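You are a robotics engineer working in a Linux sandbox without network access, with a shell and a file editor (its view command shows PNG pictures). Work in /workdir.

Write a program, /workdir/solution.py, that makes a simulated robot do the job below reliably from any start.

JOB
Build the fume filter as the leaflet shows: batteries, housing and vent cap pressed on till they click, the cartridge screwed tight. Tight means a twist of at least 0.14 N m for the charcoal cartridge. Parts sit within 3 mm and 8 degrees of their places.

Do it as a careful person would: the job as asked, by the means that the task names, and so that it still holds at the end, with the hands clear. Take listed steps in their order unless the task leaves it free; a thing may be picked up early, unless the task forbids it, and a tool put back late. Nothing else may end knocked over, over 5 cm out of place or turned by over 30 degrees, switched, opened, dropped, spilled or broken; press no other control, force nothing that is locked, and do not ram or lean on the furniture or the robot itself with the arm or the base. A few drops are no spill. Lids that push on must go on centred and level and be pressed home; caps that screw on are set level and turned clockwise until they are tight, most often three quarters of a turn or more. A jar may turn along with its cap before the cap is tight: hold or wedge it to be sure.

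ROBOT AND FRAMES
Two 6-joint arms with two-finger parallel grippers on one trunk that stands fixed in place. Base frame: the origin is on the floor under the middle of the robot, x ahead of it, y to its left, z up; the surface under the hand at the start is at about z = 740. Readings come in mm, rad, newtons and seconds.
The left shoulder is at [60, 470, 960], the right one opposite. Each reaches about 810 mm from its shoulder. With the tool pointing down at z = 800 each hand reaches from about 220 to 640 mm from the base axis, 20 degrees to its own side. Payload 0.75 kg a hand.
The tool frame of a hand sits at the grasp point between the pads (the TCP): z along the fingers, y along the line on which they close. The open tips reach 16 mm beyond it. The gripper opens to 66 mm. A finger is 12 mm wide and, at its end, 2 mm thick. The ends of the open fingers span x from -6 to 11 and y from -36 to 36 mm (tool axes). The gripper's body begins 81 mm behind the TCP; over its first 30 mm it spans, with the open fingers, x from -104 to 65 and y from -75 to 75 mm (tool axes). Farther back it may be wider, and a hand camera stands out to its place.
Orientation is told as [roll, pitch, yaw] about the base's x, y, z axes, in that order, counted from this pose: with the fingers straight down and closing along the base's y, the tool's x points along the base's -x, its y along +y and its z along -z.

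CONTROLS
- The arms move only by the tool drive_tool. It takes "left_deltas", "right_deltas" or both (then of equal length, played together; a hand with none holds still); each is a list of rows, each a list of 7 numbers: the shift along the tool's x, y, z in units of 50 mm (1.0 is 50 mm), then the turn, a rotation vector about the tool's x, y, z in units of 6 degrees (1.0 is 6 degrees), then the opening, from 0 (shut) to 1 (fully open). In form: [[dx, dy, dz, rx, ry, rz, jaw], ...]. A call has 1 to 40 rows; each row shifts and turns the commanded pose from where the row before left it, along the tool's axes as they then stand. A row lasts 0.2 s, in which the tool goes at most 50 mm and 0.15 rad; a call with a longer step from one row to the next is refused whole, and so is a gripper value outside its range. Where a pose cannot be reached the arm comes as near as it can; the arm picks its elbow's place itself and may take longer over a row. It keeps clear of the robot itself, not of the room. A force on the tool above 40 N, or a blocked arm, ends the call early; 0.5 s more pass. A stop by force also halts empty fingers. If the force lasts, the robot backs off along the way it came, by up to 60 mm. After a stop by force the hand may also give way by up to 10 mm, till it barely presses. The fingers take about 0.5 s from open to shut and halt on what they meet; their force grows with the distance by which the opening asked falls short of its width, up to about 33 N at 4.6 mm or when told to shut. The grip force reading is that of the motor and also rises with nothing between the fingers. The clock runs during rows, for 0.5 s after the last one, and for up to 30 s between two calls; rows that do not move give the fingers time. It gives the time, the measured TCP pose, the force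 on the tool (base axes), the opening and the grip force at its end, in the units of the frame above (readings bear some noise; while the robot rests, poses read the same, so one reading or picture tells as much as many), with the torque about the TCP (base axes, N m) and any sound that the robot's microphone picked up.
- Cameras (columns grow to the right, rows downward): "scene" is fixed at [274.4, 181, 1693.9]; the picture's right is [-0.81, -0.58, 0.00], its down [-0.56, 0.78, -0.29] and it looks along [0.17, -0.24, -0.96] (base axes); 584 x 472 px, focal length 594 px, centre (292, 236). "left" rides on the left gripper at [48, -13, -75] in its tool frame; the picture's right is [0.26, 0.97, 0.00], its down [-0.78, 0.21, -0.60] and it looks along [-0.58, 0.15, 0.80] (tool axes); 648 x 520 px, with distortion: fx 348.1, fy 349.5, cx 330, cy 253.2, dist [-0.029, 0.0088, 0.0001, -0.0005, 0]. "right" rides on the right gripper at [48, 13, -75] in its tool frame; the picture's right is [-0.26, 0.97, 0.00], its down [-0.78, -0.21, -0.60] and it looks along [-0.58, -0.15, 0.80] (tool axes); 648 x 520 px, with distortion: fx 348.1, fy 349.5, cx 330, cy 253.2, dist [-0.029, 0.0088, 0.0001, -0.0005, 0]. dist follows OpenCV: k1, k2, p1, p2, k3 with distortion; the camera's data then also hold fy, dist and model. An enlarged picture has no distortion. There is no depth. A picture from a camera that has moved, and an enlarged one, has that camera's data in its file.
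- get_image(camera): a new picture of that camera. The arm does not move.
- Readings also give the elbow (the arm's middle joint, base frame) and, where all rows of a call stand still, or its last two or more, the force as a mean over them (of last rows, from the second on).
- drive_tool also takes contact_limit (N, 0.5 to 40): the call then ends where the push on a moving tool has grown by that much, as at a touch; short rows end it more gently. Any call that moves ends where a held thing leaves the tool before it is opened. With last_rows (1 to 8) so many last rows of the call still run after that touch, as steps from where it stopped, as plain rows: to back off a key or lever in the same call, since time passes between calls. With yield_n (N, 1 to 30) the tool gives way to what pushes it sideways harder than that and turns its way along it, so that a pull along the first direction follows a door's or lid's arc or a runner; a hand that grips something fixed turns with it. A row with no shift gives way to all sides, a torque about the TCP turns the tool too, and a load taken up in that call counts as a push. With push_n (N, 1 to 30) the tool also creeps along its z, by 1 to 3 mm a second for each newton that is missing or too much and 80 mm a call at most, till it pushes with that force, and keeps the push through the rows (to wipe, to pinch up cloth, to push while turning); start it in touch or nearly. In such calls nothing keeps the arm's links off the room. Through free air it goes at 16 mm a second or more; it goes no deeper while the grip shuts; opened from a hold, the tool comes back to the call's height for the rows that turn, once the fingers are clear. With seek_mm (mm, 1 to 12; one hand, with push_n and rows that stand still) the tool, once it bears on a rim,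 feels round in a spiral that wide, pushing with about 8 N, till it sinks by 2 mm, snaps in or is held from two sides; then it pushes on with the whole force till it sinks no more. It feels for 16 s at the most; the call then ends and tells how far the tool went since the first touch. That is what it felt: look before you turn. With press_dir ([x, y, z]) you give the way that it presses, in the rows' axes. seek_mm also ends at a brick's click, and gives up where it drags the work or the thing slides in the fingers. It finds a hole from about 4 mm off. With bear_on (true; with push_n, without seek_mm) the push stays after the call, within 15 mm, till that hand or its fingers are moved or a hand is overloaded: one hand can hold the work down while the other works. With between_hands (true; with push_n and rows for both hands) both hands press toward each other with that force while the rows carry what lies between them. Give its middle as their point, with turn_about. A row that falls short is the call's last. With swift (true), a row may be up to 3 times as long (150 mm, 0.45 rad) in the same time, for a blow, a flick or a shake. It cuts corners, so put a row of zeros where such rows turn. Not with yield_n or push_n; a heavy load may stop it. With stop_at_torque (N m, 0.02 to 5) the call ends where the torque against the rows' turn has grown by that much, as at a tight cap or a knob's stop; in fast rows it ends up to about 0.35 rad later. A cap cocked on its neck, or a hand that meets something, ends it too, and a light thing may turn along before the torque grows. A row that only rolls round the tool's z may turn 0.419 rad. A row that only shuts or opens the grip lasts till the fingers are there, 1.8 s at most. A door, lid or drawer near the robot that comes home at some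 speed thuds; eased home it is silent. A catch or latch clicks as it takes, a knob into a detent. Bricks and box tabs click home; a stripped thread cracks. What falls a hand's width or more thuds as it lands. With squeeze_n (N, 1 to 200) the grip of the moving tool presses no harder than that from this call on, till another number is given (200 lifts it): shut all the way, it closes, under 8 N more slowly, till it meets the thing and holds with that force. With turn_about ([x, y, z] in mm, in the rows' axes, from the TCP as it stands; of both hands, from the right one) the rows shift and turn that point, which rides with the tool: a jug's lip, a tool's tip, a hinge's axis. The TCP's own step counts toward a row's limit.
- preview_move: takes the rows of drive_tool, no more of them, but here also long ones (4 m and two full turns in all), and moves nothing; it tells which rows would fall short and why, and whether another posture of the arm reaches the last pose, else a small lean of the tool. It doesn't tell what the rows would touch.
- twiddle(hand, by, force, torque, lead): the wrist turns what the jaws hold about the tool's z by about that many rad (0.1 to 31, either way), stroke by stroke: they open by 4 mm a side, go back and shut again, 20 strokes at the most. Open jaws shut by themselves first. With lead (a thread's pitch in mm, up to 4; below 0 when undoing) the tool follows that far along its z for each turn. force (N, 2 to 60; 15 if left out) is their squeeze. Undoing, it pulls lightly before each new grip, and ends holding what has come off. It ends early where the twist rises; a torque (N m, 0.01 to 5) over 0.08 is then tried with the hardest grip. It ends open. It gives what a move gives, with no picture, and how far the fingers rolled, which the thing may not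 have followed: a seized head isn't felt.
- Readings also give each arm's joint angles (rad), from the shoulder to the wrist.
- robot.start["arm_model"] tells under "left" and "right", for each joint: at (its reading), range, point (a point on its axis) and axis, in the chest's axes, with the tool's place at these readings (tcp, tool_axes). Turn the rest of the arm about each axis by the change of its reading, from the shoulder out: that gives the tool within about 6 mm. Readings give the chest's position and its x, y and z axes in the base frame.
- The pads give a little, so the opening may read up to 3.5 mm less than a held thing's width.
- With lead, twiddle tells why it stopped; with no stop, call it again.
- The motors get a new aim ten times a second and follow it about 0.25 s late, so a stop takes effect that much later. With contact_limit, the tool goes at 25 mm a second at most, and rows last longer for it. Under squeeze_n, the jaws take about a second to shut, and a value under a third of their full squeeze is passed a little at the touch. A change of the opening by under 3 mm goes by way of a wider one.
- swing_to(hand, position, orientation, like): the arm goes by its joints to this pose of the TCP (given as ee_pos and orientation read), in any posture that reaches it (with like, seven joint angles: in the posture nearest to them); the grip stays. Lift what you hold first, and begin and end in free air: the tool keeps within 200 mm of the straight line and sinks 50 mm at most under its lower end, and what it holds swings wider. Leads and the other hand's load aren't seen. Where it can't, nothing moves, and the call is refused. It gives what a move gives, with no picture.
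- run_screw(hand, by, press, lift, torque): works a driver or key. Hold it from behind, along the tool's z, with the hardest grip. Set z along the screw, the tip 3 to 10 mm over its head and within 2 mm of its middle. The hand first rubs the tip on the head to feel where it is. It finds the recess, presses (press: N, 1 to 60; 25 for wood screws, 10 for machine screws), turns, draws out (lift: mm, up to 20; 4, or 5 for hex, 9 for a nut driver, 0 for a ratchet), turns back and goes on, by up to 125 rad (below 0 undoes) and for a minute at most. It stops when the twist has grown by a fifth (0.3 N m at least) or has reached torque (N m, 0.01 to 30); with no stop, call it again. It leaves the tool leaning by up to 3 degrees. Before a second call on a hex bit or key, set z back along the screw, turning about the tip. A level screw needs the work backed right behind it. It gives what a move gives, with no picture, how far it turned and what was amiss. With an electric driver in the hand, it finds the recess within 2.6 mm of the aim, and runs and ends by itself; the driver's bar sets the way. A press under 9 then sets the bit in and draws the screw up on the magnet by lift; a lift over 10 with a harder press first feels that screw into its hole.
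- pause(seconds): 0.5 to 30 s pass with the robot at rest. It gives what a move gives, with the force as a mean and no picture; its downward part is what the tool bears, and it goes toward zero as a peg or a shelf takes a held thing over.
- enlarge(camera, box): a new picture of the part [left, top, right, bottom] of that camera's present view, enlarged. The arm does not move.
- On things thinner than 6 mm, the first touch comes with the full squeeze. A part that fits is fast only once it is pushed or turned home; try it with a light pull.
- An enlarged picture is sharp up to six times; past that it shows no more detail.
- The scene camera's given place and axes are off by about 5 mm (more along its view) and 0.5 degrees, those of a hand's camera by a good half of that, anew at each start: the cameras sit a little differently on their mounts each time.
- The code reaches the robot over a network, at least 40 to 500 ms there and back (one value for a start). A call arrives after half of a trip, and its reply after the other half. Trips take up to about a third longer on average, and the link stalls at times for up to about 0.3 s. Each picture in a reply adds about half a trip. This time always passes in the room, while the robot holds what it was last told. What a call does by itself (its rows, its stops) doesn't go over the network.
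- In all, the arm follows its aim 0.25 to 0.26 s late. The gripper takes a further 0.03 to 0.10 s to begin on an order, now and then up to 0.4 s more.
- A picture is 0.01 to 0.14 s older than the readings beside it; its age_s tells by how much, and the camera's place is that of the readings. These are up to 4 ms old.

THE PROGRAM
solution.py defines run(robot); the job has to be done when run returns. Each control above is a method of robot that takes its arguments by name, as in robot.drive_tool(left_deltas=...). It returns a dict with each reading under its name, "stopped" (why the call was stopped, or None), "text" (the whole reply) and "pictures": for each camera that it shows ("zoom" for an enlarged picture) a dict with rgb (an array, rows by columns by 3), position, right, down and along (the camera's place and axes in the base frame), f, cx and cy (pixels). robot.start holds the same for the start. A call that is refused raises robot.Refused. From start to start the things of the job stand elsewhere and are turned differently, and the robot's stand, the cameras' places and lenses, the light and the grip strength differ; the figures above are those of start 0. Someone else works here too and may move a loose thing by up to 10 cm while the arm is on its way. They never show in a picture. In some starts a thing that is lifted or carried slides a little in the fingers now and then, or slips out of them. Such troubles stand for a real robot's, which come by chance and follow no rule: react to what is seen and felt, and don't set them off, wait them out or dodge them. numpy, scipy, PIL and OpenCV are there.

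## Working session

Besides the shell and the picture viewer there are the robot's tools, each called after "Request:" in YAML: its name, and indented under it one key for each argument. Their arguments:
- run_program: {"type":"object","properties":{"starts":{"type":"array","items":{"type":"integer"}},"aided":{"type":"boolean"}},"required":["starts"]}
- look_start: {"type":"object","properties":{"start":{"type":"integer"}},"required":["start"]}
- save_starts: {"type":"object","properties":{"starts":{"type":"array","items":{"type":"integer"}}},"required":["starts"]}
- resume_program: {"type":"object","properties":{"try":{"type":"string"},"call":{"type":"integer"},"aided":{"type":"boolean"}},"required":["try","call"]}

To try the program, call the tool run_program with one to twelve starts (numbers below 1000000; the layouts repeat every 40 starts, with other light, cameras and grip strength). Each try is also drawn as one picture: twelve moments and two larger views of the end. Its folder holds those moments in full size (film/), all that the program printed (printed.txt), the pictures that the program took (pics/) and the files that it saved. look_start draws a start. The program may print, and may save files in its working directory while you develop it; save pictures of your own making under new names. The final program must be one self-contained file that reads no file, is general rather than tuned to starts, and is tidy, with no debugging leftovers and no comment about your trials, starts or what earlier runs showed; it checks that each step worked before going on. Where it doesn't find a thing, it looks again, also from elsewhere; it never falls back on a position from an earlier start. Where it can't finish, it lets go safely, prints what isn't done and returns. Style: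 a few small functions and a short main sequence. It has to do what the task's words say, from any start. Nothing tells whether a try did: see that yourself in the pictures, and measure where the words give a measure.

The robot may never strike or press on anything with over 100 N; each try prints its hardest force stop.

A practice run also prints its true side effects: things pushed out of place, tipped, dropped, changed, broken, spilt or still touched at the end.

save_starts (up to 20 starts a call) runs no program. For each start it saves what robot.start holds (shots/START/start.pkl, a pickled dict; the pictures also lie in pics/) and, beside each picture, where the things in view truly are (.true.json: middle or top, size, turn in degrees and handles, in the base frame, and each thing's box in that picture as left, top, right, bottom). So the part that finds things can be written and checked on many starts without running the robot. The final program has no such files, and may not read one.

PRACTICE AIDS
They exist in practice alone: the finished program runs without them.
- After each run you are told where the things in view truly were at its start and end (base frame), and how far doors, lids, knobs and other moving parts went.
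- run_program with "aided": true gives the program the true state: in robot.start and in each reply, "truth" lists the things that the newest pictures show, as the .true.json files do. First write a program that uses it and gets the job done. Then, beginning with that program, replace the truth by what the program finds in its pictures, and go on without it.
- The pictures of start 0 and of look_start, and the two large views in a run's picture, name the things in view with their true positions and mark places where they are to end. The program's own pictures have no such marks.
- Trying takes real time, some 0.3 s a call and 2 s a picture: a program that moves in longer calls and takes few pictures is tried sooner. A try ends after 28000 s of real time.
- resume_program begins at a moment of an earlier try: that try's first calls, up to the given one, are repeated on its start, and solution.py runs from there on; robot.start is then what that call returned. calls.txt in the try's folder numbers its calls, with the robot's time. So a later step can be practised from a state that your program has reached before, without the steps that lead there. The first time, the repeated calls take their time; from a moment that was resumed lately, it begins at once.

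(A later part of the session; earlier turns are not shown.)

View /workdir/tmp/a.png

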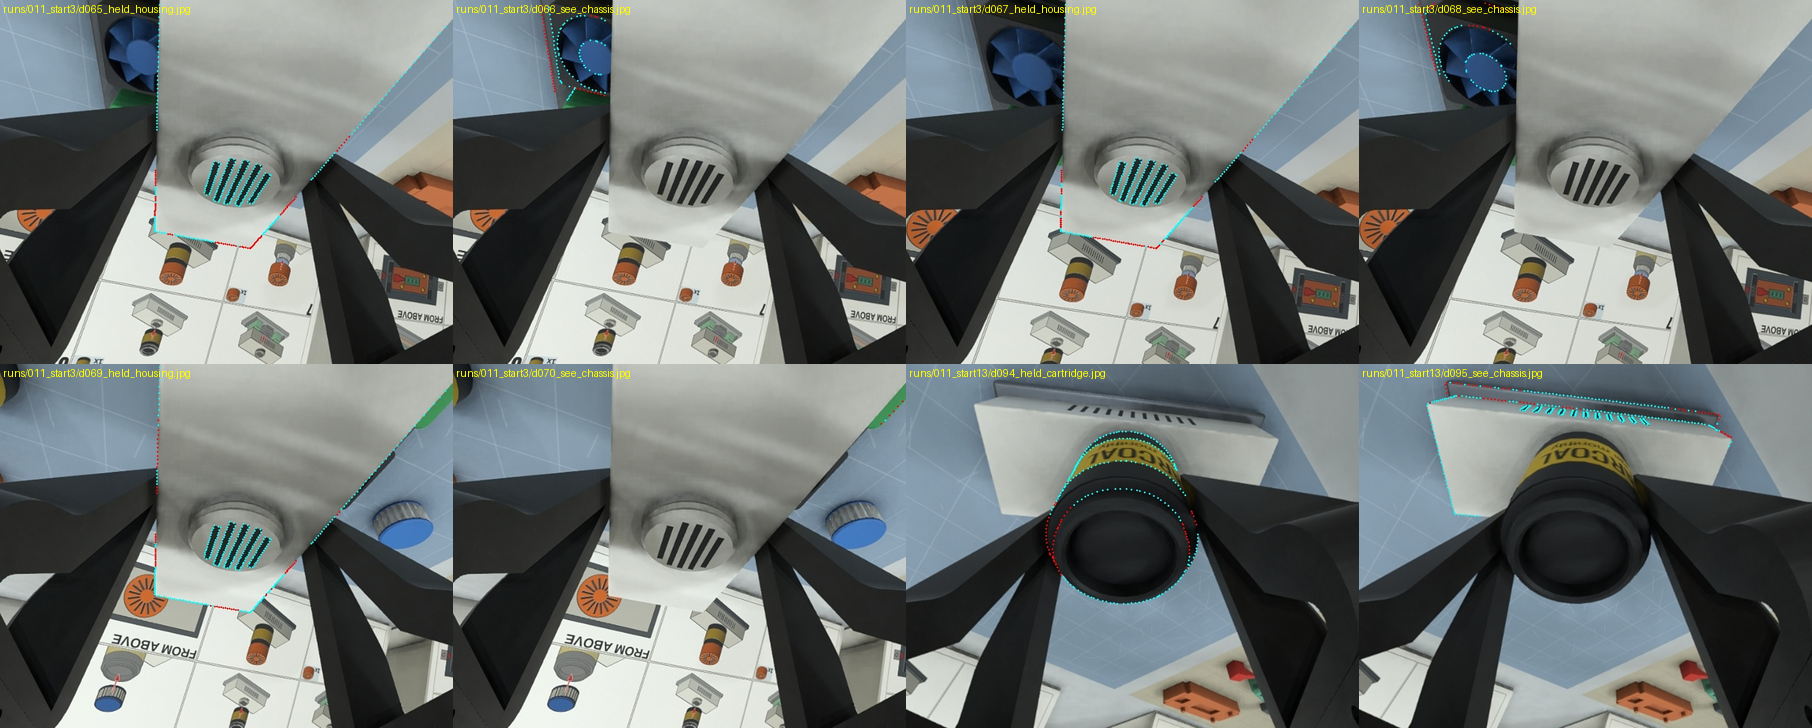

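```bash
cd /workdir && ls && cat build.sh && wc -l src/*.py exp5.py
```

```text
an1.py
an3.py
build.sh
dimfit.py
dimfit2.py
exp1.py
exp2.py
exp3.py
exp4.py
exp5.py
fingfit.py
kin0.py
lay.py
lib.py
log.sh
m.sh
mont.py
pics
plantest.py
runs
shots
solution.py
src
start0
tmp
#!/bin/bash
# build.sh dev|final [extra files]
cd /workdir; m=$1; shift
F="src/a_geom.py src/b_parts.py src/c_see.py src/d_kin.py src/e_arm.py src/f_plan.py $(ls src/g_*.py src/h_*.py 2>/dev/null)"
if [ $m = final ]; then cat $F | grep -v '#D$' > solution.py; elif [ $m = lib ]; then cat $F src/y_debug.py > lib.py; else cat $F src/y_debug.py "$@" > solution.py; fi
  158 src/a_geom.py
   41 src/b_parts.py
  135 src/c_see.py
   43 src/d_kin.py
  125 src/e_arm.py
  193 src/f_plan.py
  184 src/h_job.py
   52 src/y_debug.py
   50 exp5.py
  981 total
```

```bash
cd /workdir && cat src/a_geom.py src/b_parts.py
```

```text
"""Builds the fume filter: fan, batteries, housing, cartridge, dust filter and vent cap.

The scene camera maps the parts. Every grasp and every placement is then steered by the hand's
camera, which fits the outlines of known shapes. Lengths are in mm; poses are 4 x 4 matrices.
"""
import functools
import itertools
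from typing import NamedTuple

import cv2
import numpy as np
from scipy.spatial import ConvexHull
from scipy.spatial.transform import Rotation

TABLE = 740.0
HANDS = ("left", "right")
DOWN = np.diag([-1.0, 1.0, -1.0])
deg = np.radians


class Trouble(Exception):
    """A step did not go as it should."""


# ---------------------------------------------------------------- poses

def pose(place=(0, 0, 0), axes=np.eye(3)):
    T = np.eye(4)
    T[:3, :3], T[:3, 3] = axes, place
    return T


def turn(vector):
    return Rotation.from_rotvec(vector).as_matrix()


def turn_of(axes):
    return Rotation.from_matrix(axes[:3, :3]).as_rotvec()


def shift(x=0, y=0, z=0):
    return pose((x, y, z))


def spin(angle):
    return pose(axes=turn((0, 0, angle)))


def flat(x, y, yaw, z=TABLE):
    return shift(x, y, z) @ spin(yaw)


def inv(T):
    return pose(-T[:3, :3].T @ T[:3, 3], T[:3, :3].T)


def apply(T, points):
    return np.asarray(points) @ T[:3, :3].T + T[:3, 3]


def twist(T):
    return np.r_[T[:3, 3], turn_of(T)]


def untwist(v):
    return pose(v[:3], turn(v[3:]))


def yaw_of(T):
    return np.arctan2(T[1, 0] - T[0, 1], T[0, 0] + T[1, 1])


def tilt_of(T):
    return np.arccos(np.clip(T[2, 2], -1, 1))


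def wrap(angle, period=2 * np.pi):
    return (angle + period / 2) % period - period / 2


def norm(v):
    return np.linalg.norm(v, axis=-1)


def between(A, B, share):
    return pose(A[:3, 3] + share * (B[:3, 3] - A[:3, 3]), A[:3, :3] @ turn(share * turn_of(inv(A) @ B)))


# ---------------------------------------------------------------- shapes

# What a piece has more of than its surroundings, as weights on log red, green and blue.
DARK, LIGHT = (-0.33, -0.33, -0.33), (0.6, 0.4, 0.0)
GREEN, BLUE, WARM, GOLD = (-0.9, 1.4, -0.5), (-1.0, 0.0, 1.0), (0.8, 0.0, -0.8), (0.9, -0.2, -0.5)
PALE, COOL, GREY, PLAIN = (0.6, -0.2, 0.3), (-0.7, -0.4, 0.4), (1.0, 0.1, -0.85), (0.0, 0.0, 0.0)


class Piece:
    """A convex piece of a thing. Its outline is looked for by its tint; a solid one hides others."""

    def __init__(self, points, tint=PLAIN, solid=True):
        self.points, self.tint, self.solid = np.asarray(points, float), np.array(tint), solid
        hull = ConvexHull(self.points)
        self.planes = np.unique(hull.equations.round(5), axis=0)
        face = np.repeat(np.arange(len(hull.simplices)), 3)
        other = hull.neighbors.ravel()
        ends = np.stack([np.roll(hull.simplices, k, 1).ravel() for k in (1, 2)], 1)
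        self.ends = ends[face < other]
        self.faces = hull.equations[face[face < other]], hull.equations[other[face < other]]

    def outline(self, eye, spacing):
        """Points along the outline as seen from the eye, each with the way that is outward."""
        front = [f[:, :3] @ eye + f[:, 3] > 0 for f in self.faces]
        ends = self.ends[front[0] != front[1]]
        a, b = self.points[ends[:, 0]], self.points[ends[:, 1]]
        run = np.r_[0, np.cumsum(norm(b - a))]
        at = np.arange(spacing / 2, run[-1], spacing)
        k = np.searchsorted(run, at) - 1
        share = (at - run[k]) / (run[k + 1] - run[k])
        points = a[k] + share[:, None] * (b - a)[k]
        out = np.cross(points - eye, (b - a)[k])
        out *= (np.sign(np.sum(out * (points - self.points.mean(0)), 1)) / norm(out))[:, None]
        return points, out, (b - a)[k] / norm(b - a)[k, None], (ends[k], share)

    def hides(self, eye, points, margin):
        start = self.planes[:, :3] @ eye + self.planes[:, 3] - margin
        rate = (points - eye) @ self.planes[:, :3].T
        t = -start / np.where(np.abs(rate) < 1e-9, 1e-9, rate)
        enter = np.where(rate <= -1e-9, t, 0).max(1).clip(0)
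        return enter < np.where(rate > -1e-9, t, 1).min(1).clip(None, 1)


def oblong(sx, sy, z, corner=0.0):
    arcs = [(0.0,)] * 4 if not corner else [deg(90 * k + np.array([0, 22.5, 45, 67.5, 90])) for k in range(4)]
    return [(i * (sx / 2 - corner) + corner * np.cos(a), j * (sy / 2 - corner) + corner * np.sin(a), z)
            for (i, j), arc in zip(((1, 1), (-1, 1), (-1, -1), (1, -1)), arcs) for a in arc]


def ring(radius, z):
    return [(radius * np.cos(a), radius * np.sin(a), z) for a in deg(np.arange(0, 360, 10))]


def block(sx, sy, z0, z1, tint=PLAIN, at=np.eye(4), bevel=0.0, corner=0.0):
    points = oblong(sx, sy, z0, corner) + oblong(sx, sy, z1 - bevel, corner)
    if bevel:
        points += oblong(sx - 2 * bevel, sy - 2 * bevel, z1, corner)
    return Piece(apply(at, points), tint)


def drum(radius, z0, z1, tint=PLAIN, bevel=0.0):
    return Piece(ring(radius, z0) + ring(radius, z1 - bevel) + (ring(radius - bevel, z1) if bevel else []), tint)


def patch(sx, sy, tint, at):
    return Piece(apply(at, oblong(sx, sy, 0) + oblong(sx, sy, 0.05)), tint, solid=False)


def disc(radius, z, tint):
    return Piece(ring(radius, z) + ring(radius, z + 0.05), tint, solid=False)


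# ---------------------------------------------------------------- the parts, each with its origin under its middle

def chassis_shape():
    pieces = [block(152, 68, 0, 9.5), patch(151, 67.2, GREY, shift(z=9.7))]
    for end in (spin(0), spin(np.pi)):
        pieces += [patch(30, 38, GREEN, end @ shift(45, 0, 10.1)),
                   block(6.8, 21.8, 10, 17, GOLD, end @ shift(45), bevel=1.3),
                   block(3.9, 49.1, 10, 20.7, DARK, end @ shift(64.7), bevel=1.6)]
    return pieces + [block(2.85, 29.7, 10, 15.8, DARK, spin(k * np.pi / 2) @ shift(22), bevel=1) for k in range(4)]


def housing_shape():
    upright = pose(axes=turn((np.pi / 2, 0, 0)))
    grille = [patch(n, 1.95, DARK, shift(0, 4 * k, 39)) for k, n in zip(range(-2, 3), (18, 24, 25, 24, 18))]
    vents = [patch(1.95, 15, DARK, spin(a) @ shift(6 * k, -28, 15) @ upright) for k in range(-5, 6) for a in (0, np.pi)]
    return [block(140, 56, 0, 30.2, LIGHT), drum(16, 30, 38.9, bevel=1.2)] + grille + vents


def cap_shape():
    return [drum(25, 0, 25, WARM)] + [patch(13, 2, DARK, spin(k * np.pi / 8) @ shift(14.5, 0, 25)) for k in range(16)]


def finger_shape(opening):
    tip = [(x, y, 16.0) for x in (-1.42, 8.92) for y in (0.06, 0.66)]
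    root = [(x, y, -30.0) for x in (-17.56, 17.61) for y in (4.44, 22.49)]
    knuckle = [(x, y, z) for x, z in ((-17.6, -29), (21, -27), (33, -44), (34, -80), (-36, -80)) for y in (4.4, 36)]
    return [Piece((np.array(points) + (0, opening / 2, 0)) * (1, side, 1), tint)
            for points, tint in ((tip + root, DARK), (knuckle, PLAIN)) for side in (1, -1)]


SHAPES = {
    "chassis": chassis_shape(),
    "fan": [block(40, 40, 1.5, 20, DARK, corner=3.3), disc(18.6, 20, (-1, 0, 0.3)), disc(8.4, 20, (0, 0.4, 0.6))],
    "battery": [block(26, 40, 0, 21.8, GREEN, bevel=0.65, corner=3.3), patch(22, 12, PALE, shift(z=21.8))],
    "housing": housing_shape(),
    "cartridge": [drum(25, 0, 50, DARK, 0.8), drum(21.2, 50, 56.5, DARK, 1), disc(25.05, 11.6, WARM), disc(25.05, 38.5, COOL)],
    "dust filter": [drum(17, 17.8, 20, BLUE, 0.5), drum(16.7, 3, 17.8), drum(17, 1, 3, BLUE)],
    "vent cap": cap_shape(),
}
```

```bash
cd /workdir && cat src/c_see.py src/d_kin.py
```

```text
# ---------------------------------------------------------------- fitting outlines to a picture

class View:
    """A picture with its lens and the pose that was given for its camera."""

    def __init__(self, picture):
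        self.rgb = np.asarray(picture["rgb"], np.float32)
        self.focal = np.array([picture["f"], picture.get("fy", picture["f"])])
        self.centre = np.array([picture["cx"], picture["cy"]])
        self.bend = picture["dist"][:2] if "dist" in picture else (0, 0)
        axes = np.array([picture[k] for k in ("right", "down", "along")]).T
        self.pose = pose(picture["position"], Rotation.from_matrix(axes).as_matrix())
        self.size = np.array(self.rgb.shape[1::-1])
        self.smooth = cv2.GaussianBlur(self.rgb, (0, 0), 0.7)

    def project(self, points):
        xy = points[..., :2] / np.maximum(points[..., 2:], 1.0)
        r2 = np.minimum(np.sum(xy ** 2, -1, keepdims=True), 2.5)
        return xy * (1 + self.bend[0] * r2 + self.bend[1] * r2 ** 2) * self.focal + self.centre - 0.5

    def shows(self, pixels, border=4):
        return np.all((pixels > border) & (pixels < self.size - 1 - border), -1)

    def ground(self, pixel, z):
        ray = self.pose[:3, :3] @ np.r_[(np.asarray(pixel) + 0.5 - self.centre) / self.focal, 1]
        return self.pose[:3, 3] + ray * (z - self.pose[2, 3]) / ray[2]

    def sample(self, image, pixels):
        pixels = pixels.astype(np.float32)
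        return cv2.remap(image, pixels[..., 0], pixels[..., 1], cv2.INTER_LINEAR, borderMode=cv2.BORDER_REPLICATE)


class Outline:
    """The parts of a thing's outlines that a view shows when the thing is at T in the camera's frame."""

    def __init__(self, view, pieces, T, blockers=(), gap=4.0):
        eye = inv(T)[:3, 3]
        spacing = gap * max(norm(eye), 40) / view.focal[0]
        drawn = [p for p in pieces if p.tint.any()]
        found = [p.outline(eye, spacing) for p in drawn]
        points, out, along = (np.vstack([f[k] for f in found]) for k in range(3))
        which = np.concatenate([np.full(len(f[0]), k) for k, f in enumerate(found)])
        seen = apply(T, points)
        keep = view.shows(view.project(seen)) & (seen[:, 2] > 5)
        for piece in pieces:
            if piece.solid:
                keep[keep] = ~piece.hides(eye, points[keep], -0.15)
        for others, U, margin in blockers:
            local = apply(inv(U), seen)
            for piece in others:
                if piece.solid:
                    keep[keep] = ~piece.hides(inv(U)[:3, 3], local[keep], margin)
        self.points, self.which = points[keep], which[keep]
        self.tints = np.array([p.tint for p in drawn], np.float32)[self.which]
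        self.pixels = view.project(seen[keep])
        tangent = view.project(apply(T, self.points + 0.05 * along[keep])) - self.pixels
        outward = view.project(apply(T, self.points + 0.05 * out[keep])) - self.pixels
        normal = tangent[:, ::-1] * (1, -1)
        self.normals = normal * (np.sign(np.sum(normal * outward, 1)) / (norm(normal) + 1e-12))[:, None]
        self.debug = drawn, np.vstack([f[3][0] for f in found])[keep], np.concatenate([f[3][1] for f in found])[keep]


def edges(view, outline, reach):
    """For each outline point: offsets along its normal at which there are edges, and how well each fits its tint."""
    steps = np.arange(-reach - 2.5, reach + 2.6, 0.5)
    line = outline.pixels[:, None] + steps[:, None] * outline.normals[:, None]
    side = (outline.normals[:, ::-1] * (1, -1))[:, None]
    colour = sum(view.sample(view.smooth, line + k * side) for k in (-1, 0, 1)) / 3
    slope = norm(colour[:, 2:] - colour[:, :-2])
    before, here, after = slope[:, 3:-5], slope[:, 4:-4], slope[:, 5:-3]
    level = np.einsum("nsc,nc->ns", np.log(colour + 15), outline.tints)
    contrast = level[:, 2:-8] - level[:, 8:-2]
    peak = (here > before) & (here >= after) & (here > 1.5) & (contrast > 0.04)
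    offsets = steps[5:-5] + 0.25 * (before - after) / np.minimum(before - 2 * here + after, -1e-6)
    return np.where(peak, offsets, 0), np.where(peak, np.minimum(contrast / 0.2, 1), 0)


def match(view, outline, reach):
    """The offset of the likeliest edge at each outline point, and its weight."""
    offsets, quality = edges(view, outline, reach)
    best = np.argmax(quality * np.exp(-(offsets / reach) ** 2), 1)[:, None]
    return np.take_along_axis(offsets, best, 1)[:, 0], np.take_along_axis(quality, best, 1)[:, 0]


def leverage(view, outline, T):
    """How far each outline point moves along its normal when the thing shifts or turns in its own frame."""
    moved = [view.project(apply(T @ untwist(v), outline.points)) for v in np.eye(6) * 1e-3]
    return np.stack([np.sum((m - outline.pixels) * outline.normals, 1) for m in moved], 1) * 1e3


def support(view, outline):
    """The share of the outline that lies on fitting edges."""
    if len(outline.points) < 12:
        return 0.0
    offsets, quality = match(view, outline, 2.0)
    return float(np.mean(np.sqrt(quality) * (np.abs(offsets) < 1.3)))


def refine(view, pieces, T, prior, spread, blockers=(), reaches=(10, 7, 5, 3, 2, 2)):
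    """Move a thing from T onto the edges; `spread` tells how far it may lie from `prior`, in its own axes."""
    stiff = np.diag(1 / np.asarray(spread, float) ** 2) if np.ndim(spread) == 1 else np.linalg.inv(spread)
    for reach in reaches:
        outline = Outline(view, pieces, T, blockers)
        if len(outline.points) < 12:
            return T, 0.0
        offsets, quality = match(view, outline, reach)
        J, step, away = leverage(view, outline, T), np.zeros(6), twist(inv(prior) @ T)
        for scale in reach * np.array([1.0, 0.6, 0.4, 0.3]):
            w = quality / (1 + ((offsets - J @ step) / scale) ** 2) ** 2 / (1 + reach / 2) ** 2
            step = np.linalg.solve(J.T @ (J * w[:, None]) + stiff, J.T @ (w * offsets) - stiff @ away)
        T = T @ untwist(step)
    return T, support(view, Outline(view, pieces, T, blockers))


def slide(view, pieces, T, reach, blockers=(), count=1):
    """Poses like T, slid across the picture by up to `reach` pixels to where the outline fits best."""
    outline = Outline(view, pieces, T, blockers, gap=7.0)
    if len(outline.points) < 8:
        return []
    level = cv2.GaussianBlur(np.log(view.rgb + 15), (0, 0), 2.5)
    slopes = np.dstack([cv2.Sobel(level, cv2.CV_32F, *k) / 8 for k in ((1, 0), (0, 1))])
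    slopes = np.pad(slopes, ((reach, reach), (reach, reach), (0, 0)))
    weights = -np.hstack([outline.tints * outline.normals[:, k:k + 1] for k in (0, 1)]).astype(np.float32)
    score = 0
    for (u, v), w in zip(np.rint(outline.pixels).astype(int), weights):
        score = score + np.clip(slopes[v:v + 2 * reach + 1:2, u:u + 2 * reach + 1:2] @ w, -0.01, 0.035)
    middle, found = apply(T, outline.points.mean(0)), []
    for _ in range(count):
        v, u = np.unravel_index(np.argmax(score), score.shape)
        moved = middle + np.r_[(2 * np.array([u, v]) - reach) / view.focal * middle[2], 0]
        found.append((score[v, u] / len(weights), shift(*(moved - middle)) @ T))
        score[max(v - 4, 0):v + 5, max(u - 4, 0):u + 5] = -np.inf
    return found


# ---------------------------------------------------------------- the arm's geometry

UPPER, OFFSET, FORE, HAND = 300.0, 59.5, 300.0, 199.7
LOW = np.array([-3.054, -1.815, 0.035, -3.054, -1.832, -3.054])
HIGH = np.array([3.054, 1.221, 3.106, 3.054, 2.199, 3.054])


class Chain:
    """An arm's six joints: azimuth, shoulder, elbow, forearm roll, wrist pitch and wrist roll."""

    def __init__(self, shoulder, sense):
        self.shoulder, self.sense = np.asarray(shoulder, float), sense

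    def frames(self, q):
        T, frames = pose(self.shoulder), []
        links = [(0, 0, 0), (0, 0, 0), (OFFSET, 0, UPPER), (0, 0, FORE), (0, 0, 0), (0, 0, 0)]
        for k, (angle, link) in enumerate(zip(q, links)):
            axis = np.array((0, 1, 0) if k in (1, 2, 4) else (0, 0, self.sense))
            T = T @ pose(link, turn(angle * axis))
            frames.append((T[:3, 3], T[:3, :3] @ axis))
        return frames, T @ shift(z=HAND)

    def tool(self, q):
        return self.frames(q)[1]

    def jacobian(self, q):
        frames, T = self.frames(q)
        return np.array([np.r_[np.cross(axis, T[:3, 3] - point), axis] for point, axis in frames]).T

    def joints(self, T):
        """Joint angles for a tool pose, elbow up; the elbow's is negative where the pose is too far."""
        x, y, z = T[:3, 3] - HAND * T[:3, 2] - self.shoulder
        azimuth, span, upper = np.arctan2(y, x), np.sqrt(x * x + y * y + z * z), np.hypot(UPPER, OFFSET)
        bend = np.arccos(np.clip((span ** 2 - upper ** 2 - FORE ** 2) / (2 * upper * FORE), -1, 1))
        lift = np.arctan2(np.hypot(x, y), z) - np.arctan2(FORE * np.sin(bend), upper + FORE * np.cos(bend))
        skew = np.arctan2(OFFSET, UPPER)
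        (ca, cp), (sa, sp) = np.cos([azimuth, lift + bend]), np.sin([azimuth, lift + bend])
        W = np.array([[ca * cp, sa * cp, -sp], [-sa, ca, 0], [ca * sp, sa * sp, cp]]) @ T[:3, :3]
        rolls = self.sense * np.array([azimuth, np.arctan2(W[1, 2], W[0, 2]), np.arctan2(W[2, 1], -W[2, 0])])
        elbow = bend + skew if span < upper + FORE else -1.0
        return np.array([rolls[0], lift - skew, elbow, rolls[1], np.arccos(np.clip(W[2, 2], -1, 1)), rolls[2]])
```

```bash
cd /workdir && cat src/e_arm.py
```

```text
# ---------------------------------------------------------------- moving an arm

STICTION = np.array([2.0, 20.0, 7.5, 3.5, 3.5, 2.0]) * 1e-3
SAG = np.array([0.0, -11.0, 2.0, 0.0, -1.0, 0.0]) * 1e-3
STIFFNESS = np.array([300.0, 310.0, 310.0, 120.0, 120.0, 120.0]) * 1e3
ROW_UNITS = np.r_[[50.0] * 3, [deg(6)] * 3]
OPEN = 66.0


class Arm:
    """One arm. Its methods speak of where the tool truly is, as its camera last measured against the readings."""

    def __init__(self, robot, hand):
        self.robot, self.hand = robot, hand
        shoulder = np.add(robot.start["arm_model"][hand]["point"][1], robot.start["chest position"])
        self.chain = Chain(shoulder, -1 if hand == "left" else 1)
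        self.slack_place, self.slack_axes, self.sag = np.zeros(3), np.eye(3), SAG.copy()
        self.jaw, self.sounds = OPEN, ""
        self.take(robot.start)
        self.aim, self.led = self.read, self.chain.joints(self.read)
        self.mount = inv(self.read) @ View(robot.start["pictures"][hand]).pose

    def take(self, reply):
        axes = Rotation.from_euler("xyz", reply[self.hand + "_orientation"]).as_matrix() @ DOWN
        self.read, self.reply = pose(reply[self.hand + "_ee_pos"], axes), reply
        self.width = reply[self.hand + "_gripper_width"]
        self.sounds += "".join(line for line in reply["text"].splitlines() if line.startswith("heard"))
        DEBUG_reply(self)  #D

    @property
    def tool(self):
        return pose(self.read[:3, 3] + self.slack_place, self.slack_axes @ self.read[:3, :3])

    def fix(self, tool):
        self.slack_place, self.slack_axes = tool[:3, 3] - self.read[:3, 3], tool[:3, :3] @ self.read[:3, :3].T

    def joints(self, tool):
        return self.chain.joints(pose(tool[:3, 3] - self.slack_place, self.slack_axes.T @ tool[:3, :3]))

    def drive(self, aims, **options):
        """Send commanded poses, one a row. Returns whether all of them ran."""
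        for first in range(0, len(aims), 40):
            part = [self.aim] + aims[first:first + 40]
            rows = [[*map(float, twist(inv(a) @ b) / ROW_UNITS), self.jaw / OPEN] for a, b in zip(part, part[1:])]
            self.take(self.robot.drive_tool(**{self.hand + "_deltas": rows}, **options))
            if self.reply["stopped"] or "out of reach" in self.reply["text"]:
                self.aim = self.read
                return False
            self.aim = part[-1]
        return True

    def command(self, angles, **options):
        """Command these joint angles one after the other, in as many rows as that takes."""
        poses = [self.aim]
        for q in angles:
            start, end = poses[-1], self.chain.tool(np.clip(q, LOW, HIGH))
            count = int(np.max(norm(twist(inv(start) @ end).reshape(2, 3)) / (48, 0.145))) + 1
            poses += [between(start, end, (k + 1) / count) for k in range(count)]
        return self.drive(poses[1:], **options)

    def follow(self, path, relax=True):
        """Run through joint angles, each led by its joint's friction, and ease off at the end."""
        path = np.array([self.chain.joints(self.read), *path])
        if np.any(path[1:] < LOW) or np.any(path[1:] > HIGH):
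            raise Trouble(f"the {self.hand} arm does not reach there")
        aims = list(path[1:] + self.sag + STICTION * np.tanh(np.diff(path, axis=0) / 1e-3))
        self.led = aims[-1]
        return self.command(aims + [self.led] * 2 + [path[-1] + self.sag] * relax)

    def pushing(self, force):
        """The angles to command so that the tool pushes straight down with this force, where the last path ended."""
        return self.led - force * self.chain.jacobian(self.chain.joints(self.read))[2] / STIFFNESS

    def push(self, forces):
        return self.command([self.pushing(force) for force in [*forces, forces[-1]]])

    def line(self, goal, step=12.0):
        start = self.tool
        count = int(np.max(norm(twist(inv(start) @ goal).reshape(2, 3)) / (step, 0.1))) + 1
        return [self.joints(between(start, goal, (k + 1) / count)) for k in range(count)]

    def arc(self, goal):
        """A path by the joints on which the height changes evenly."""
        a, b = self.chain.joints(self.read), self.joints(goal)
        count = int(max(norm(goal[:3, 3] - self.tool[:3, 3]) / 32, norm(b - a) / 0.14)) + 2
        path = []
        for share in 0.5 - 0.5 * np.cos(np.linspace(0, np.pi, count + 3)[1:]):
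            T = self.chain.tool(a + share * (b - a))
            T[2, 3] = max(T[2, 3], self.read[2, 3] + share * (goal[2, 3] - self.tool[2, 3]))
            q = self.chain.joints(T)
            path.append(q if q[2] > 0 else a + share * (b - a))
        return path

    def travel(self, path):
        """Follow a path through free air, and learn from the miss how the joints sag."""
        if not self.follow(path):
            raise Trouble(f"the {self.hand} arm fell short: {self.reply['stopped'] or 'out of reach'}")
        self.sag += 0.5 * np.clip(path[-1] - self.chain.joints(self.read), -0.008, 0.008)

    def move(self, goal, step=12.0):
        self.travel(self.line(goal, step))

    def rest(self):
        self.follow([self.chain.joints(self.read)])

    def grip(self, opening):
        self.jaw = float(np.clip(opening, 0, OPEN))
        self.drive([self.aim] * 3)

    def view(self):
        return View(self.robot.get_image(camera=self.hand)["pictures"][self.hand])

    def fingers(self):
        return finger_shape(self.width), inv(self.mount), 1.5

    def calibrate(self, view):
        """Find how the camera sits on its mount, from the fingers in its picture."""
        given, tips = inv(self.mount), finger_shape(self.width)
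        fits = [refine(view, tips, given @ shift(x, 0, z), given, [2.5] * 3 + [0.004] * 3, reaches=(30, 20, 12, 8, 5, 3, 2, 2))
                for x, z in ((0, 0), (3, 3), (-3, -3), (3, -3), (-3, 3))]
        T, score = max(fits, key=lambda fit: fit[1])
        self.mount = inv(T)
        return score
```

```bash
cd /workdir && cat src/f_plan.py
```

```text
# ---------------------------------------------------------------- the things on the table

class Grip(NamedTuple):
    yaw: float           # of the hand on the part
    width: float         # between the pads
    tips: float          # how high on the part the fingertips end
    ledge: bool = False  # the tips rest on the part; such a grip serves only to move it about on the mat
    price: float = 0.0


class Kind(NamedTuple):
    size: tuple
    sides: int           # in how many turns it looks the same
    grips: tuple
    seats: tuple = ()    # where it goes, on the chassis
    entry: float = 0.0   # how far above its seat it rests when it has missed
    inside: float = 0.0  # and how far at the most when it has gone in
    press: float = 0.0   # the most newtons it may take to click


ROUND = 16
NECK = tuple(Grip(k * np.pi / 8, 32, 30, True, 1.5) for k in range(8))
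KINDS = {
    "chassis": Kind((152, 68, 21), 2, (Grip(0, 47, 10, True), Grip(np.pi / 2, 47, 10, True))),
    "fan": Kind((40, 40, 20), 4, (Grip(0, 40, 9),), (shift(z=10),), 6, 2),
    "battery": Kind((26, 40, 22), 2, (Grip(0, 40, 8), Grip(np.pi / 2, 26, 8, price=1.5)),
                    (shift(45, 0, 10.5), shift(-45, 0, 10.5)), 6.5, 4.3, 27),
    "housing": Kind((140, 56, 40), 2, (Grip(0, 56, 10), *NECK), (shift(z=10.5),), 10, 6.5, 36),
    "cartridge": Kind((50, 50, 57), ROUND, (Grip(0, 50, 26),), (shift(z=41),), 10, 8),
    "dust filter": Kind((34, 34, 20), ROUND, (Grip(0, 34, 11),), (shift(z=91),), 7, 3),
    "vent cap": Kind((50, 50, 25), ROUND, (Grip(0, 50, 9),), (shift(z=91),), 7, 5, 36),
}


class Thing:
    """A part, with the parts that have been mounted on it."""

    def __init__(self, name, at):
        self.name, self.kind, self.pose = name, KINDS[name], at
        self.pieces, self.grips, self.top = list(SHAPES[name]), self.kind.grips, self.kind.size[2]
        self.radius = max(norm(p.points[:, :2]).max() for p in self.pieces)

    def add(self, part, seat):
        self.pieces += [Piece(apply(seat, p.points), p.tint, p.solid) for p in part.pieces]
        self.top = max(self.top, seat[2, 3] + part.top)
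        if part.name == "battery":
            self.grips = self.grips[:1]
        if part.name == "housing":
            self.grips = [grip._replace(tips=grip.tips + seat[2, 3]) for grip in part.grips]

    def gap(self, points, most=25.0):
        local = apply(inv(self.pose), points)
        local = local[(local[:, 2] < self.top + most) & (norm(local[:, :2]) < self.radius + most)]
        solid = [p.planes for p in self.pieces if p.solid and len(local)]
        return min([most] + [(local @ planes[:, :3].T + planes[:, 3]).max(1).min() for planes in solid])


# ---------------------------------------------------------------- choosing a hand and a grasp

PADS = 10.0
NO_WAY, STOPOVER = 40.0, 3.0
LEANS = deg([0, 8, 16, 24, 32, 40, -10, -20, -30])


class Grasp(NamedTuple):
    cost: float
    arm: Arm = None
    grip: Grip = None
    hold: np.ndarray = None   # the part's pose in the tool's frame
    start: np.ndarray = None  # its pose where it is taken and where it is put, each in the turn that suits the arm
    end: np.ndarray = None


@functools.lru_cache(None)
def hand_points(opening):
    """Points all over the fingers and on the front of the gripper's body, in the tool's frame."""
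    points = [(x, y, z) for x in np.linspace(-104, 65, 10) for y in np.linspace(-75, 75, 9) for z in (-81, -111)]
    for z in np.r_[16:-30:-6, -30:-81:-12]:
        low, high, thick = (np.interp(z, (-80, -30, 16), v) for v in ((-36, -18, -1.5), (34, 18, 9), (36, 23, 1)))
        points += [(x, side * (opening / 2 + y), z) for x in np.linspace(low, high, 4) for y in (0, thick) for side in (1, -1)]
    return np.array(points)


def holds(thing, seating):
    """The ways to hold a part: a price, the grip, and the part's pose in the tool's frame."""
    screwed = seating and thing.name == "cartridge"
    for grip, lean in itertools.product(thing.grips, LEANS[:1] if screwed else LEANS):
        if not (seating and grip.ledge):
            height = grip.tips + (16 - PADS) * np.cos(lean) + 5.2 * abs(np.sin(lean))
            tool = spin(grip.yaw) @ pose((0, 0, height), turn((0, -lean, 0)) @ DOWN) @ shift(0 if screwed else -3.75, 0, -PADS)
            yield grip.price + (lean / 0.45) ** 2 + 0.5 * (lean < 0), grip, inv(tool)


def strain(arm, tool):
    """How awkward it is for the arm to have the tool here, and somewhat higher."""
    price = 0.0
    for q in (arm.joints(tool), arm.joints(shift(z=55) @ tool)):
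        room = np.minimum(q - LOW, HIGH - q).min()
        if q[2] < 0.6 or room < 0.14 or q[4] < 0.3:
            return np.inf
        price += 5 * max(1.15 - q[2], 0) ** 2 + max(0.6 - room, 0) + 0.02 * q[5] ** 2
    return price if apply(tool, [(0, 0, -90), (0, 0, -HAND)])[:, 0].min() > 245 else np.inf


def crowding(tool, opening, wall, loose, base):
    """A price for the hand's coming near the loose things, the assembly or the leaflet that leans back from `wall`."""
    points = apply(tool, hand_points(opening))
    leaflet = np.min(wall + 0.65 * (points[:, 2] - TABLE) - points[:, 0])
    least = min([leaflet, 4 * base.gap(points) + 4 if base else 25] + [thing.gap(points) for thing in loose])
    return np.inf if least < 3 else max(18 - least, 0) ** 2 / 50


def easiest(grasp, thing, place, loose, base=None, limit=NO_WAY):
    """Of the turns in which a part looks the same at a place (on the base, or else on the mat), the easiest, with its price."""
    turned = [place @ spin(2 * np.pi * k / thing.kind.sides) for k in range(thing.kind.sides)]
    opening, weight = (grasp.grip.width + 6, 1.5) if base else (min(grasp.grip.width + 20, OPEN), 1.0)
    wall = max(555.0, apply(place, thing.pieces[0].points)[:, 0].max() + 10)
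    best = limit, None
    for price, k in sorted((weight * strain(grasp.arm, T @ inv(grasp.hold)), k) for k, T in enumerate(turned)):
        if price < best[0]:
            price += crowding(turned[k] @ inv(grasp.hold), opening, wall, loose, base)
            best = min(best, (price, turned[k]), key=lambda choice: choice[0])
    return best


def grasps_at(arms, thing, place, loose, base=None, seating=False):
    """All ways to hold a part at a place, the cheapest first."""
    found = []
    for (price, grip, hold), arm in itertools.product(holds(thing, seating), arms):
        cost, start = easiest(Grasp(0, arm, grip, hold), thing, place, loose, base)
        if start is not None:
            found.append(Grasp(price + cost, arm, grip, hold, start))
    return sorted(found, key=lambda grasp: grasp.cost)


def best_to(grasps, thing, place, loose, base=None, limit=NO_WAY):
    """The best of these grasps to take a part on to a place; one without an arm if none stays under the limit."""
    best = Grasp(limit)
    for grasp in grasps:
        if grasp.cost < best.cost:
            cost, end = easiest(grasp, thing, place, loose, base, best.cost - grasp.cost)
            best = best if end is None else grasp._replace(cost=grasp.cost + cost, end=end)
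    return best


def free_spots(thing, others):
    """Poses for a part in the middle of the mat where nothing is in its way, each with the room around it."""
    rim = np.array(oblong(*thing.kind.size[:2], 5))
    rim = np.vstack([rim + share * (np.roll(rim, 1, 0) - rim) for share in np.arange(0, 1, 0.125)] + [rim * (0.5, 0, 1)])
    turns = {2: 6, 4: 3, ROUND: 1}[thing.kind.sides]
    for x, y, k in itertools.product(range(290, 491, 25), range(-150, 151, 25), range(turns)):
        spot = flat(x, y, 2 * np.pi / thing.kind.sides * k / turns)
        points = apply(spot, rim)
        room = min([45] + [other.gap(points, 45) for other in others])
        if room > 15 and points[:, 0].min() > 255:
            yield room, spot


def route(arms, thing, seat, loose, base):
    """The price of a part's whole way to its seat, the first grasp on it, and whether that one ends at the seat."""
    others = loose + [base]
    direct = best_to(grasps_at(arms, thing, thing.pose, others, seating=True), thing, seat, loose, base)
    best, least = (direct.cost, direct, True), direct.cost - STOPOVER
    if least > 0:
        outs = grasps_at(arms, thing, thing.pose, others)[:8]
        ins = grasps_at(arms, thing, seat, loose, base, True)[:6]
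        for room, spot in free_spots(thing, others):
            rest = (45 - room) / 30 + best_to(ins, thing, spot, others, limit=least).cost
            first = best_to(outs, thing, spot, others, limit=2 * (least - rest))
            if first.arm:
                least = rest + first.cost / 2
                best = least + STOPOVER, first, False
    return best


def awkwardness(arms, base, names):
    """What the hardest of these parts' seats costs the arm that is best placed for it."""
    ways = [grasps_at(arms, Thing(name, None), base.pose @ seat, [], base, True) for name in names for seat in KINDS[name].seats]
    return max(grasps[0].cost if grasps else NO_WAY for grasps in ways)


def better_place(arms, thing, others):
    """A grasp that takes a thing to a free spot within easy reach."""
    grasps, best, least = grasps_at(arms, thing, thing.pose, others)[:8], Grasp(NO_WAY), np.inf
    for room, spot in free_spots(thing, others):
        near, far = sorted(norm(spot[:2, 3] - arm.chain.shoulder[:2]) for arm in arms)
        remote = (max(near, 535) + 0.5 * far - room) / 8
        grasp = best_to(grasps, thing, spot, others, limit=min(least - remote, NO_WAY))
        if grasp.arm:
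            best, least = grasp, remote + grasp.cost
    return best
```

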